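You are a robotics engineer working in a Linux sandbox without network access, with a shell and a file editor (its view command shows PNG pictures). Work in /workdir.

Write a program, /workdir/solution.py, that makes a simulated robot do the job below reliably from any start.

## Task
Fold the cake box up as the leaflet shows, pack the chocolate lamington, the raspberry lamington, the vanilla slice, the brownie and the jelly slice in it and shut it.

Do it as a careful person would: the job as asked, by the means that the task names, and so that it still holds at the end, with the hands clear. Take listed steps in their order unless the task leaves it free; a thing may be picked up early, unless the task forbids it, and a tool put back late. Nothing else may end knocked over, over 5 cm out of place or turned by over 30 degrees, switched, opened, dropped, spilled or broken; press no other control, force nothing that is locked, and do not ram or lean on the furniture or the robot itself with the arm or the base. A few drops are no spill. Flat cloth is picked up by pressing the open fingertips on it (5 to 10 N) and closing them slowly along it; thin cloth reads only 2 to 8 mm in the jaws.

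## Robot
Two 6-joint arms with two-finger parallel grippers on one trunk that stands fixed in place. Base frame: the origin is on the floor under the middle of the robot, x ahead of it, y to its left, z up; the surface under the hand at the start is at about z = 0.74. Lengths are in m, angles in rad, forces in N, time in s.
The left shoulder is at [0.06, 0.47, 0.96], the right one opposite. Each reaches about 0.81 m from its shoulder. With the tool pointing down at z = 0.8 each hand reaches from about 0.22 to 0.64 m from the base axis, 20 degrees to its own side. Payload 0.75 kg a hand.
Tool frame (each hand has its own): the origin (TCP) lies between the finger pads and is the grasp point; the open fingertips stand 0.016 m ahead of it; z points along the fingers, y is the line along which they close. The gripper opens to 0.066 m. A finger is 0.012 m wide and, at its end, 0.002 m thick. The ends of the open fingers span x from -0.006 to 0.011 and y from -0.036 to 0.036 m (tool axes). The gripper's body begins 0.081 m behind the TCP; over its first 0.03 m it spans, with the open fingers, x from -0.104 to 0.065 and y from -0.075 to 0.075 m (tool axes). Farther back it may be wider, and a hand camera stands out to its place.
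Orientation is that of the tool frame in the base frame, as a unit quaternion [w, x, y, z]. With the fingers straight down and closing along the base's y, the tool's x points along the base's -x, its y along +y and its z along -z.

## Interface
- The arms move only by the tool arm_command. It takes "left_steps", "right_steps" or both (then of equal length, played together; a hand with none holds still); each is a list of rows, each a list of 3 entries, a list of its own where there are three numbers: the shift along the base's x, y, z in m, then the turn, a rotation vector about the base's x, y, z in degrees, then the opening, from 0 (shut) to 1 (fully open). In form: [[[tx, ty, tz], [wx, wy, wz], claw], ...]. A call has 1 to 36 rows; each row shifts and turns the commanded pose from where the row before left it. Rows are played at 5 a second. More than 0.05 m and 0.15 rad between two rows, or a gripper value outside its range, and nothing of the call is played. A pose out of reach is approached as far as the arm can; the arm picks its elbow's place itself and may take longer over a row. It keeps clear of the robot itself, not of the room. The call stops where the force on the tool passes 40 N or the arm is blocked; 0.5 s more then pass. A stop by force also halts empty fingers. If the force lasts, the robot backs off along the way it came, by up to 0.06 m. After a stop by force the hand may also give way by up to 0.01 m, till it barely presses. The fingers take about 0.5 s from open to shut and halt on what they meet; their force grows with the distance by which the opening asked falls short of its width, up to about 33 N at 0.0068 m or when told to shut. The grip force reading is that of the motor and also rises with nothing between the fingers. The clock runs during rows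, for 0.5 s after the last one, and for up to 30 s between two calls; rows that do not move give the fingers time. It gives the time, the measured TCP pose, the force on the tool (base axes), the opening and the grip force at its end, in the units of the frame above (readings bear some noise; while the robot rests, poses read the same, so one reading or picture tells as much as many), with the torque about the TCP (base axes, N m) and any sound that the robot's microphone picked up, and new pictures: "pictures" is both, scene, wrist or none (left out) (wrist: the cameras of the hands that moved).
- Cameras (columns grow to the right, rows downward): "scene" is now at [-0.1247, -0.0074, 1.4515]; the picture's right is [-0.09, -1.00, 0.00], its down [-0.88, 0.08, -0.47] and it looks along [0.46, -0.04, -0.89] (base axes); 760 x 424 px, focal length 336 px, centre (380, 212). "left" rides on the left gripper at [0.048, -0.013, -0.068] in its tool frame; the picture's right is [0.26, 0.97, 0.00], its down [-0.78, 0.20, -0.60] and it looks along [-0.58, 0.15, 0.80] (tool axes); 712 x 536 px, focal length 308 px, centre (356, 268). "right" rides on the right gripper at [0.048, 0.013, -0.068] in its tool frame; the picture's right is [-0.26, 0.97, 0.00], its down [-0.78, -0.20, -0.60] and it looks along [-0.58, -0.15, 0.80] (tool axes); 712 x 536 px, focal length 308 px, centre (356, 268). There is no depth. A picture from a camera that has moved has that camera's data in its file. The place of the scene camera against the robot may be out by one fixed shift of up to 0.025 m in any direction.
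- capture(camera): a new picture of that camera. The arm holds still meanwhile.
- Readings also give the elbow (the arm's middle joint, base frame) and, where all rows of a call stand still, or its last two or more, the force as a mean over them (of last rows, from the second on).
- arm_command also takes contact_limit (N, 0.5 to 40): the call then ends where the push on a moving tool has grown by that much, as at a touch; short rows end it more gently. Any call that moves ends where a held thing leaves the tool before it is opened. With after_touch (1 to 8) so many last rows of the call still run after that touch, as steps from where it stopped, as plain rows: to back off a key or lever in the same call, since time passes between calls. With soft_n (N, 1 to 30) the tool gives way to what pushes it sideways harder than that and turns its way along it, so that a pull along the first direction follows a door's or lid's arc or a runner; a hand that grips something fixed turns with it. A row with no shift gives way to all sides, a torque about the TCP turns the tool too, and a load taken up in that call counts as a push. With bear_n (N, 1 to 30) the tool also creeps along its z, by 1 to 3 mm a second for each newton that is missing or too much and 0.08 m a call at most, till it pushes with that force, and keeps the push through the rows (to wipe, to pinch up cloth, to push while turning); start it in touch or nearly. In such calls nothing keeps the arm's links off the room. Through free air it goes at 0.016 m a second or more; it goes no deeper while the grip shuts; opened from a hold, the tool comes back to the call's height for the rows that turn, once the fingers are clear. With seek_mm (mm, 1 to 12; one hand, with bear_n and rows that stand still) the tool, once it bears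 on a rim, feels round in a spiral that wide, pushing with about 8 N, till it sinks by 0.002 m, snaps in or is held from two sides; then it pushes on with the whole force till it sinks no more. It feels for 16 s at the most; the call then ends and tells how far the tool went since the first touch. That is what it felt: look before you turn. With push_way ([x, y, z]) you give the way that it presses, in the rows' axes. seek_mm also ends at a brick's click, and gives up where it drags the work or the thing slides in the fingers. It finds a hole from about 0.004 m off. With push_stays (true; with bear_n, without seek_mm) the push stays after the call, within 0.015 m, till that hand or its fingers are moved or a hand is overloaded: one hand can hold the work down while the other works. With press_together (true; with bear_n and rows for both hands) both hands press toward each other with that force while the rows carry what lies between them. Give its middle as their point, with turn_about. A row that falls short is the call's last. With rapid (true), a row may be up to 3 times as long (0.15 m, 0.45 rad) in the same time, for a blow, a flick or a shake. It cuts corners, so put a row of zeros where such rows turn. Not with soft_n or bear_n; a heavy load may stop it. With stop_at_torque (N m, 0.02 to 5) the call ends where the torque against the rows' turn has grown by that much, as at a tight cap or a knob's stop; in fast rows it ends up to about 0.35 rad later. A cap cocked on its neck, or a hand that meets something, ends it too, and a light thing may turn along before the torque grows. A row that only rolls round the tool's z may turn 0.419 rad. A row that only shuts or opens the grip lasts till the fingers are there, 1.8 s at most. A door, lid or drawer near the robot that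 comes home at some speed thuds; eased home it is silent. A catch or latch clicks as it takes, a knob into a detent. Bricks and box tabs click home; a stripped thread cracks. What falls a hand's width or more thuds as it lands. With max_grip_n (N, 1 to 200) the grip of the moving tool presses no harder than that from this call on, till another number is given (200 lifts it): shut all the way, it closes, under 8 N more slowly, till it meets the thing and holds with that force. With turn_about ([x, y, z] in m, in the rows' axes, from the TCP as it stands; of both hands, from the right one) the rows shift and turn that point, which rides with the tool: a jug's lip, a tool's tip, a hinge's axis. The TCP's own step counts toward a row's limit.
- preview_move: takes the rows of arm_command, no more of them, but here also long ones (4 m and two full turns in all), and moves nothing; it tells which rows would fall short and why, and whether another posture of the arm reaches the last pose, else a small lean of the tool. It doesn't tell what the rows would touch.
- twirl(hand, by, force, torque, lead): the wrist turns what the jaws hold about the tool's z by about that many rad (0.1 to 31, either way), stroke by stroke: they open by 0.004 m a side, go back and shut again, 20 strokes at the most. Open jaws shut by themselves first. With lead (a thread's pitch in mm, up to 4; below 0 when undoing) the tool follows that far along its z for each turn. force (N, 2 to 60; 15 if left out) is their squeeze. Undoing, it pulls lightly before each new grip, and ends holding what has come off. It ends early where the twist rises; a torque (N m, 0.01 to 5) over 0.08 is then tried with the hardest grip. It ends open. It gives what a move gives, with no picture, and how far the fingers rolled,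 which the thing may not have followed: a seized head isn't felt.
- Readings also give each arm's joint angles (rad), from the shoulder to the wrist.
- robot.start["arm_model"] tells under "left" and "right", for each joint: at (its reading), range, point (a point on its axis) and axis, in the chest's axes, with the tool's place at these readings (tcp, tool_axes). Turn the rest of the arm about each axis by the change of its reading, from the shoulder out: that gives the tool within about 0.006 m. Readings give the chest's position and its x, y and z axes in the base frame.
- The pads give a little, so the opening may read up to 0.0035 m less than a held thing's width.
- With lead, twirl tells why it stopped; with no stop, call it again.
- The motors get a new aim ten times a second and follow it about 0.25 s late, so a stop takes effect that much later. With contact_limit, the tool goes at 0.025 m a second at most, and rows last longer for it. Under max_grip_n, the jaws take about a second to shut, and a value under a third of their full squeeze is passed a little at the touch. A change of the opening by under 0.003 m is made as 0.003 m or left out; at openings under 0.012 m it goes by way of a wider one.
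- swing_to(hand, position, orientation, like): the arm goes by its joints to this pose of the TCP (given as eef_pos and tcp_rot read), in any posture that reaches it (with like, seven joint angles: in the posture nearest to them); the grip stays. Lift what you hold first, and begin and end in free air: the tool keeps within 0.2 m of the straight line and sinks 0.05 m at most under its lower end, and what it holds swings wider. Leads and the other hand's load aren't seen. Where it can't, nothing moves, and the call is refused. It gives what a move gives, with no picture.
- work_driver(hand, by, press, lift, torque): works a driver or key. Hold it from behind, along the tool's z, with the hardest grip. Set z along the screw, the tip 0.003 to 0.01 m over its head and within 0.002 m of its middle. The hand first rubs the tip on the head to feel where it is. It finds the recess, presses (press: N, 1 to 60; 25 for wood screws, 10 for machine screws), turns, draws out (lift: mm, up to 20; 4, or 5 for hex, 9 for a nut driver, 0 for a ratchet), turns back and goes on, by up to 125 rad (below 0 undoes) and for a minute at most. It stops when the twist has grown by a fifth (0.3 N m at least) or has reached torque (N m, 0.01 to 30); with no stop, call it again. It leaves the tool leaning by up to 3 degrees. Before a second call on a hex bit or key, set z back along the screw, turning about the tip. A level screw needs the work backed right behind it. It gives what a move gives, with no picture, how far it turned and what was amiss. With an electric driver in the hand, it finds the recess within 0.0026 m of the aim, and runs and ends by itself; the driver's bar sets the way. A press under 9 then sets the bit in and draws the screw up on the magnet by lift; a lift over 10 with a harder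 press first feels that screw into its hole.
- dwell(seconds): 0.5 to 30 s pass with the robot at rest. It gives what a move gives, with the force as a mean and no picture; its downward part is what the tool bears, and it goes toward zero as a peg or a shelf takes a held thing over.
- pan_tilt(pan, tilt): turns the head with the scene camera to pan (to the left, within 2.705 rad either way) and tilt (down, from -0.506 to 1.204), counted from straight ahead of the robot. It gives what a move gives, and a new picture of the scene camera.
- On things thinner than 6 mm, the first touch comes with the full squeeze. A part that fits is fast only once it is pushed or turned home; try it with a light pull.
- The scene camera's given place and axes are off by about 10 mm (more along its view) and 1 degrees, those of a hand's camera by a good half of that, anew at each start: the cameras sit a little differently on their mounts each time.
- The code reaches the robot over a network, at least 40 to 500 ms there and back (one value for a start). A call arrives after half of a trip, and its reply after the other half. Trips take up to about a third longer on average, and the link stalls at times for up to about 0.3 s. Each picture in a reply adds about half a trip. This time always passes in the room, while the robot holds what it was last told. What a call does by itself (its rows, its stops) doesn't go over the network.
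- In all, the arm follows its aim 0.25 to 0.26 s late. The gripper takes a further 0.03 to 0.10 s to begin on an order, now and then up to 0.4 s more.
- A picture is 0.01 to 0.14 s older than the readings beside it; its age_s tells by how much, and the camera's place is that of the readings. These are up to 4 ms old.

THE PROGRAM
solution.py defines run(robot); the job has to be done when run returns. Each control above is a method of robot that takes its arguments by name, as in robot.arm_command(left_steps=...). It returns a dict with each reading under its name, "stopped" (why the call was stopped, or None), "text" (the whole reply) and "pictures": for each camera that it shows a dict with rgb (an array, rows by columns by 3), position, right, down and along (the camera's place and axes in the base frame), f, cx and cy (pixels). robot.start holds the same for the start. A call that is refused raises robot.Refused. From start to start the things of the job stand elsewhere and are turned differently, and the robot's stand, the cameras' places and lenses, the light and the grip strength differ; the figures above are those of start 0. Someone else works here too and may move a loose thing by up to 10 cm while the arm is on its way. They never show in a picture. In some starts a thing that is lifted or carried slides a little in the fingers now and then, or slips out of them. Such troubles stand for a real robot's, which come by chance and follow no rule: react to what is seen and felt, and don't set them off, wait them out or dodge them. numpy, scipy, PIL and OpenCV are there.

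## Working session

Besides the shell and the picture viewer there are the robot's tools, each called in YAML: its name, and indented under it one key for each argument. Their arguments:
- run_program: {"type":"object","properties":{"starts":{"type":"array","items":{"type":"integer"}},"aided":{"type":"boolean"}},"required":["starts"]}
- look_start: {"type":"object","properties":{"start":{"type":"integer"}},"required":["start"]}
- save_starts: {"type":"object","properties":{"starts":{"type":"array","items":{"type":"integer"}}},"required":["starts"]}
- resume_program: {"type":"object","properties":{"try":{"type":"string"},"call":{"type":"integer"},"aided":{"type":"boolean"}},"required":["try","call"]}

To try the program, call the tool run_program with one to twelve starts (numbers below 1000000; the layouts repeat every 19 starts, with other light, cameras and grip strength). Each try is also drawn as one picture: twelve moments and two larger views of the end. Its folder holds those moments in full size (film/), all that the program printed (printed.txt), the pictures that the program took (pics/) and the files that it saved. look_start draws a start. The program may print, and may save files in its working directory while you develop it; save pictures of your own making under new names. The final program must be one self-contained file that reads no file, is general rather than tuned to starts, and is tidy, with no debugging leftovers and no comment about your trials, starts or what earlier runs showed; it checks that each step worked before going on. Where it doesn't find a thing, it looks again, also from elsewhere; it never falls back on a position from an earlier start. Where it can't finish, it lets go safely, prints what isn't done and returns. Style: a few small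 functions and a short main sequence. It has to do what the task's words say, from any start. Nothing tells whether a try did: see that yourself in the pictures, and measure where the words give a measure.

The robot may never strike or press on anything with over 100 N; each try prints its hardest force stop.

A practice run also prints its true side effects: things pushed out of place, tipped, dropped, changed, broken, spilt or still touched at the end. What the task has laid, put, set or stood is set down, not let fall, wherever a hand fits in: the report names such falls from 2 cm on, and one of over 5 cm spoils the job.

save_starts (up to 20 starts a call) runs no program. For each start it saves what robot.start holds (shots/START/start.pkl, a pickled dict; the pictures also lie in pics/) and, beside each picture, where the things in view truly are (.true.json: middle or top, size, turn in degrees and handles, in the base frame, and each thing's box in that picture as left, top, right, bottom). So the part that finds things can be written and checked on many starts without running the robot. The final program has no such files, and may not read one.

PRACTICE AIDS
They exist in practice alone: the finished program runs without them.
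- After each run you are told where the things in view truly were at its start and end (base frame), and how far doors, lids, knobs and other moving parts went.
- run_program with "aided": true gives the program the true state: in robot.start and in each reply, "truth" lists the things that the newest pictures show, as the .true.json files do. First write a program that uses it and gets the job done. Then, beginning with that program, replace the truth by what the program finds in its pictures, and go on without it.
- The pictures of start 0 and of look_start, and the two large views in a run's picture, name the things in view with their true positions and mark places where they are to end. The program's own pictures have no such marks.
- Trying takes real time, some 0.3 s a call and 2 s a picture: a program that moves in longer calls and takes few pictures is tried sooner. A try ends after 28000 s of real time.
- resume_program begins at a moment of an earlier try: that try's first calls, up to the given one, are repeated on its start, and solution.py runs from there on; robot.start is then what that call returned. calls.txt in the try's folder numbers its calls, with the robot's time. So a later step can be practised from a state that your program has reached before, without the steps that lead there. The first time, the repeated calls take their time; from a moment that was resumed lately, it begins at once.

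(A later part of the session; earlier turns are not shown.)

```bash
cd /workdir && cat c3_room.py c4_fold.py
```

```text
# ---------------------------------------------------------------- making room for a step

class Room:
    """The table's near edge and a height map of what stands on it, from the scene pictures."""
    CELLS = np.mgrid[100:900:5, -500:950:5, 0:1][..., 0].transpose(1, 2, 0)

    def __init__(self, rig):
        table, card, x = False, False, self.CELLS[..., 0]
        for picture in rig.views:
            uv = picture.project(rig.camera(picture), self.CELLS)[0]
            red, warm, light = (sample(picture.colour[..., i], uv) for i in range(3))
            table = table | (light > -.55) & (red < .07)
            card = card | (light > -.7) & (red >= .07) & (red < .5) & (warm > .01) & (x < 680)
        self.edge = min(320, np.percentile(x[opened(table, 7).argmax(0), 0][60:240], 30))
        free = opened(~opened(~(table | card), 2), 5)
        parts = cv2.connectedComponents(free.astype(np.uint8), connectivity=4)[1]
        free = parts == np.bincount(parts[parts > 0]).argmax()
        board = (abs(carry(inv(rig.places['board']), self.CELLS)[..., :2]) - (75, 135)).max(2)
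        tall = opened(~free & (x > 320) & (board > 35), 7)
        depth = np.cumsum(tall, 0) * tall - cv2.distanceTransform((~tall).astype(np.uint8), cv2.DIST_L2, 5)
        self.height = np.maximum(8.5 * depth, 40 - 2 * np.maximum(board, 0))

    def clearance(self, points):
        """About how far these points are from the things on the table."""
        return (points[..., 2] - sample(self.height, (points[..., 1::-1] - self.CELLS[0, 0, 1::-1]) / 5)) / 2

    def margin(self, poses):
        """By how much a hand at these poses clears those things, and keeps over the table where it works low."""
        low = [T[0, 3] - self.edge for T in poses if T[2, 3] < 50]
        return min([(self.clearance(hand_balls(poses)) - HAND[:, 3]).min() + 8, *low])


MASS_CENTRE = (0, 77, 0)


def approach(rig, goal, height=None):
    """Brings the open left hand to a pose near the box, and makes sure that the box is still there."""
    before = rig.box()
    rig.travel('left', goal, 66, height)
    rig.disturbed(6, 1.5)
    rig.look('scene')
    rig.look('left')
    if norm(gap(before, rig.box()) * [1, 1, 1, 0, 0, 3]) > 25:
        raise Astray


def inspect(rig):
    """Looks at the whole box from above."""
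    rig.travel('left', shift(*carry(rig.box(), (-30, 0, rig.ceiling + 60))) @ turn(Y, 15) @ DOWN)
    rig.look('left')


def take(rig, grip, jaws=30.):
    """Comes down on an upright wall, at a pose given against the box, and grips it."""
    approach(rig, shift(z=60) @ rig.box() @ grip)
    goal = rig.box() @ grip
    rig.settle('left', shift(z=34) @ goal, jaws, 1.5)
    rig.move('left', (goal, jaws))
    rig.grip('left', 0)


def drag(rig, goal):
    """Slides the flat blank to a place on the table under two fingertips, which go abreast so that both bear on it."""
    way = (heading(gap(rig.box(), goal)) + 90) % 180 - 90
    grasp = turn(Z, np.clip(way, -60, 60) - heading(rig.box()[:3, 0])) @ shift(z=3) @ DOWN
    approach(rig, shift(z=60) @ rig.box() @ grasp)
    rig.settle('left', shift(z=6) @ rig.box() @ grasp, 66, 2)
    here, d = rig.box() @ grasp, gap(rig.box(), goal)[:2]
    push = rig.press('left', here, 66, 19) * -Z
    before, extra = rig.tool('left'), np.zeros(2)
    say(rig.st('left'), end='')
    for shares in (np.linspace(.1, 1, 10), [1], [1]):
        rig.move('left', *[(shift(*u * d + extra) @ here, 66, push) for u in shares])
        moved = gap(before, rig.tool('left'))[:2]
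        extra += np.clip(d - moved, -25, 25)
        say(rig.st('left'), end='')
    rig.disturbed(8, 3, shift(*moved))
    rig.move('left', (rig.tool('left'), 66, push / 2), (rig.tool('left'), 66), (shift(z=70) @ rig.tool('left'), 66))


def path_to(rig, goal):
    return [nudge(rig.box(), u * gap(rig.box(), goal)) for u in np.linspace(0, 1, 5)]


def side_grips(rig, goal):
    """The ways in which the left hand can take the box to this pose by an upright side, with their margins."""
    sides = [PANELS[side][1][0] for side in ('right side', 'left side') if rig.angle(side) > 60]
    grips = [shift(x, 0, 32) @ turn(X, lean) @ turn(Z, yaw) @ DOWN for x in sides for yaw in (90, -90) for lean in (0, -20)]
    ways = [[T @ grip for T in path_to(rig, goal)] for grip in grips]
    return [(rig.margin('left', way[::2], 0) - way[0][2, 2] * 30 - 30, way) for way in ways]


def shove(rig, goal):
    """Takes the box by a side and sets it down at this pose."""
    way = max(side_grips(rig, goal), key=lambda grip: min(15, grip[0]))[1]
    take(rig, inv(rig.box()) @ way[0])
    before = rig.tool('left')
    rig.move('left', *[(shift(z=3) @ T, 0) for T in way], (way[-1], 0), mm=15)
    say('shove', rig.st('left'), end='')
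    rig.disturbed(5, 2, rig.tool('left') @ inv(before))
    rig.grip('left', 30)
    rig.move('left', (shift(z=50) @ rig.tool('left'), 30), (shift(z=90) @ rig.tool('left'), 66), mm=20)


def is_flat(rig):
    return max(rig.angle('right side'), rig.angle('left side')) < 60


def best_place(rig, tasks, cost):
    """The cheapest place for the box at which each task (hand, {style: poses}) can be done in one of its styles."""
    room, here, outline, flat = Room(rig), rig.box(), rig.outline(), is_flat(rig)
    yaws = [heading(here[:3, 0])] if flat else range(-24, 33, 8)
    places = [shift(x, y) @ turn(Z, yaw) for x in range(280, 481, 15) for y in range(0, 441, 15 if flat else 30) for yaw in yaws]
    best, chosen = -np.inf, None
    for place in [here] + sorted(places, key=cost):
        if 10 - cost(place) <= best:
            break
        M, floor = place @ inv(here), max(best + cost(place), (best + cost(place)) / 10)
        least = min(10, room.clearance(carry(M, outline)).min() + 5, carry(place, MASS_CENTRE)[0] - room.edge - 75)
        if least < 0 and place is not here:
            continue
        styles = []
        for hand, ways in tasks:
            if least > floor:
                margins = {style: min(least, room.margin(M @ way)) for style, way in ways.items()}
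                margins = {style: min(m, rig.margin(hand, M @ ways[style], floor)) for style, m in margins.items() if m > floor}
                styles.append(max(margins, key=margins.get, default=None))
                least = margins.get(styles[-1], -np.inf)
        if least > floor and place is not here:
            passing = [room.clearance(carry(T @ inv(here), outline)).min() for T in path_to(rig, place)]
            way = min(min(passing) - min(0, passing[0]) + 10, 10 if flat else max(m for m, _ in side_grips(rig, place)) + 5)
            least = min(least, way) if way >= 0 else -np.inf
        if least > floor:
            best, chosen = min(least, 10 * least) - cost(place), (place, styles, least)
    return chosen


def near(x, y, yaw=0.):
    """A cost for places of the box that favours one at which the left arm has a good posture."""
    return lambda place: norm([place[0, 3] - x, (place[1, 3] - y) / 2, 2 * (heading(place[:3, 0]) - yaw)]) / 8


def arrange(rig, cost, *tasks):
    """Moves the box, if need be, to where the tasks can be done. Gives the style for each."""
    here = rig.box()

    def effort(place):
        d = gap(here, place)
        return cost(place) + (5 + norm(d * [1, 1, 0, 0, 0, 2]) / 80 if d.any() else 0)

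    place, styles, least = best_place(rig, [(hand, {k: np.array(v) for k, v in ways.items()}) for hand, ways in tasks], effort)
    say('arrange', here[:2, 3], '->', place[:2, 3], f'{heading(place[:3, 0]):.0f}', styles, f'{least:.0f}')
    for _ in range(3):
        if norm(gap(rig.box(), place)[:2]) < 14 and (is_flat(rig) or abs(gap(rig.box(), place)[5]) < 5):
            break
        (drag if is_flat(rig) else shove)(rig, place)
        rig.look('scene')
        rig.look('left')
        say('arranged', gap(place, rig.box()))
    return styles


# ---------------------------------------------------------------- folding with one hand

class Jaws:
    """Poses of a hand that closes across a crease, in that crease's frame (x out along the flat panel, z up)."""

    def __init__(self, rig, frame, hand='left', camera_side=(-1, 1, 0), skew=0.):
        self.rig, self.frame, self.hand = rig, frame, hand
        self.flip, self.skew = np.sign(self.F[:3, 1] @ camera_side), skew

    @property
    def F(self):
        return self.frame()

    def at(self, x, z, lean=0., jaws=66., finger=0, y=0.):
        """Waypoint with the outer (1) or inner (-1) fingertip, or their middle (0), at x, y, z; the hand leans outward."""
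        T = self.F @ shift(x, y, z) @ turn(Y, lean) @ shift(-finger * jaws / 2, 0, 4.5 * abs(sin(self.skew)))
        return T @ turn(X, self.skew) @ turn(Z, -90 * self.flip) @ DOWN, jaws

    def tip(self, finger):
        return carry(inv(self.F) @ self.rig.tool(self.hand), finger * self.flip * self.rig.width(self.hand) / 2 * Y)

    def lean(self):
        z = (inv(self.F) @ self.rig.tool(self.hand))[:3, 2]
        return np.degrees(np.arctan2(-z[0], -z[2]))

    def torque(self):
        return self.F[:3, 1] @ self.rig.now[self.hand + '_wrist_torque']

    def swept(self, x, z, lean, about, degrees):
        """The hand's poses, from where it is, as it shifts and leans about a point."""
        F, here = self.F, self.rig.tool(self.hand)
        about = self.tip(0) if about is None else np.asarray(about, float)
        return [F @ shift(x * u, 0, z * u) @ turn(Y, lean * u, about) @ inv(F) @ here
                for u in np.linspace(0, 1, int(abs(lean) / degrees - .01) + 2)]

    def step(self, x=0., z=0., lean=0., about=None, degrees=6., **options):
        """Shifts and leans the hand's aim, so that a push that it exerts is kept."""
        rig, hand = self.rig, self.hand
        way = [rig.arms[hand].forward(q)[0] for q in rig.solve(hand, self.swept(x, z, lean, about, degrees))]
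        aim = nudge(rig.aim[hand], -rig.trim[hand])
        return rig.play({hand: [(nudge(aim, gap(way[0], T)), rig.jaws[hand]) for T in way[1:]]}, degrees=8, **options)

    def go(self, x=0., z=0., lean=0., about=None, degrees=6., **options):
        """Shifts and leans the hand from where it is."""
        jaws = self.rig.jaws[self.hand]
        return self.rig.move(self.hand, *[(T, jaws) for T in self.swept(x, z, lean, about, degrees)[1:]], degrees=8, **options)

    def leave(self, mm=70.):
        """Draws the hand back along its fingers."""
        return self.go(mm * sin(self.lean()), mm * cos(self.lean()), mm=15)


def inward(rig, hand):
    """Which way along a crease the middle of the box lies."""
    return np.sign(carry(inv(hand.F), rig.box()[:3, 3])[1])


def pinch_ear(rig, ear):
    """Raises a flat ear a little: one fingertip holds the side down, the other lifts the ear's end by friction."""
    hand = Jaws(rig, lambda: rig.hinge(ear))
    y = 4 * inward(rig, hand)
    approach(rig, hand.at(64, 50, 5.5, finger=1, y=y)[0])
    rig.settle('left', *hand.at(62, 9, 5.5, finger=1, y=y))
    rig.look('left')
    rig.settle('left', *hand.at(60.5, 3.5, 5.5, finger=1, y=y))
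    rig.press('left', *hand.at(60.5, 0, 5.5, finger=1, y=y), 26)
    least = hand.torque()
    say('pinch', rig.st('left', hand.F, hand.flip), f'L{hand.lean():.1f} T{least:.2f}', end='')
    for n in range(12):
        hand.step(lean=-(1.5 if n == 0 else .5))
        least = min(least, hand.torque())
        if hand.torque() > least + .45:
            break
    say(' n', n, rig.st('left', hand.F, hand.flip), f'L{hand.lean():.1f} T{hand.torque():.2f}')
    rig.grip('left', 0, 8)
    say(rig.st('left', hand.F, hand.flip), end='')
    hand.step(lean=-34, about=hand.tip(-1), degrees=6)
    say(rig.st('left', hand.F, hand.flip), end='')
    rig.grip('left', 66)
    hand.go(z=50, lean=30)
    rig.judge(*[{ear: angle} for angle in (12, 0, 24)])


def raise_side(rig, side, ear, skew, tilt=54):
    """Takes the raised ear edge to edge and bends the side up by it."""
    hand = Jaws(rig, lambda: rig.hinge(side), skew=skew)
    e = rig.angle(ear)
    y = (93 + 38 * cos(e)) * np.sign((inv(hand.F) @ rig.hinge(ear))[1, 3])
    approach(rig, hand.at(27, 45, y=y)[0], 50)
    rig.settle('left', *hand.at(27, 21, y=y))
    for z in max(5.5, 38 * sin(e) - 2.5) - np.array([0, 1.5, 3]):
        rig.settle('left', *hand.at(27, z, y=y), .7)
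        say('edge', rig.st('left', hand.F), end='')
        rig.grip('left', 0, 25)
        say(rig.st('left', hand.F), end='')
        if rig.width('left') > 40:
            break
        rig.move('left', hand.at(27, z + 12, jaws=0, y=y), hand.at(27, z + 12, y=y))
    else:
        return rig.judge(*[{ear: angle} for angle in (0, 7, 14)])
    hand.go(z=4, lean=-tilt, about=(0, 0, 0))
    say(rig.st('left', hand.F), end='')
    rig.wait(5)
    hand.go(z=3, lean=.5 * tilt, about=(0, 0, 0))
    say(rig.st('left', hand.F), end='')
    held = rig.width('left') > 40
    rig.grip('left', 58)
    hand.leave(50)
    rig.expect(side, 26, 1)
    rig.judge(*[{}] if held else [{side: angle, ear: e} for angle in (26, 12, 0, 40)])


def forked(hand, length, depth, angle, lean=None, jaws=0., out=0., back=0.):
    """Waypoint at which a panel at this angle has its edge so deep on the outer finger, and the jaws shut on it."""
    lean = min(12, 87 - angle) if lean is None else lean
    up, across, normal = (np.array([sin(a), cos(a)]) for a in (lean, lean + 90, -angle))
    edge = length * np.array([cos(angle), sin(angle)]) - 1.5 * normal
    tip = edge + (back - depth) * up + (out - .095 * depth) * across
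    width = (3 + (edge - tip) @ normal) / sin(angle + lean)
    return hand.at(*tip, lean, jaws or width, 1)[0], jaws


def fork(rig, hand, length, depth, start, end, hold):
    """Draws a panel whose edge lies on the outer finger into the jaws, bends it over and lets it come back."""
    rig.move('left', *[forked(hand, length, depth, a) for a in np.linspace(start, end, 18)], degrees=6, max_grip_n=200)
    say(rig.st('left', hand.F, hand.flip), end='')
    rig.wait(hold)
    rest = set_after(end - 4, hold)
    rig.move('left', *[forked(hand, length, depth, a, 87 - a) for a in np.linspace(end, rest, 10)[1:]], degrees=7)
    say(rig.st('left', hand.F, hand.flip), end='')
    return rest


def fold_side(rig, side, skew, end=144, hold=30):
    """Catches the edge of a side that stands a little off the table, and folds it."""
    hand = Jaws(rig, lambda: rig.hinge(side), skew=skew)
    approach(rig, forked(hand, 53, 0, rig.angle(side), 12, 66, 8, 28)[0], 50)
    start = rig.angle(side)
    depth = min(30, (53 * sin(start) - .5) / cos(12))
    jaws = min(66, depth / np.tan(np.radians(start + 12)) + 26)
    rig.settle('left', *forked(hand, 53, depth, start, 12, jaws, 6, depth + 8))
    rig.settle('left', *forked(hand, 53, depth, start, 12, jaws, 5, 2), tries=1)
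    rig.settle('left', *forked(hand, 53, depth, start, 12, jaws), tries=1)
    say(f'fold d{depth:.0f}', rig.st('left', hand.F, hand.flip), end='')
    rig.move('left', forked(hand, 53, depth, start, 12, jaws - 20), forked(hand, 53, depth, start), mm=3)
    say(rig.st('left', hand.F, hand.flip), end='')
    fork(rig, hand, 53, depth, start, end, hold)
    rig.grip('left', 36)
    hand.leave(depth + 30)
    rig.judge(*[{side: angle} for angle in (82, 66, 48, start)])


def put_up_side(rig, side):
    """Takes a side on toward upright from wherever it stands. A skewed hand keeps the wrist from straightening."""
    hands = {skew: Jaws(rig, lambda: rig.hinge(side), skew=skew) for skew in (0, 10, -10, 18, -18)}
    ears = [name for name in CREASES if PANELS[name][0] == side]
    ears = [max(ears, key=rig.angle)] if max(map(rig.angle, ears)) > 7 else ears

    def raising(ear, hand):
        across, y = Jaws(rig, lambda: rig.hinge(ear)), 130 * np.sign((inv(hand.F) @ rig.hinge(ear))[1, 3])
        way = [across.at(28, 0, 6), across.at(20, 18, -32)] + [hand.at(27 * cos(a), 5 + 27 * sin(a), -a, y=y) for a in (0, 25, 36, 45, 54)]
        return [waypoint[0] for waypoint in way]

    tasks = [{skew: [forked(hand, 53, 24, a)[0] for a in (26, 75, 100, 112, 124, 134, 144)] for skew, hand in hands.items()}]
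    if rig.angle(side) < 17:
        tasks.append({(ear, skew): raising(ear, hand) for skew, hand in hands.items() for ear in ears})
    cost = near(345 if 'right' in side else 420, 320, heading(rig.box()[:3, 0]))
    skew, *start = arrange(rig, cost, *[('left', task) for task in tasks])
    for ear, slant in start:
        for _ in range(2):
            if rig.angle(ear) < 7:
                pinch_ear(rig, ear)
        if rig.angle(ear) >= 6:
            raise_side(rig, side, ear, slant)
    if rig.angle(side) >= 17:
        fold_side(rig, side, skew)
```

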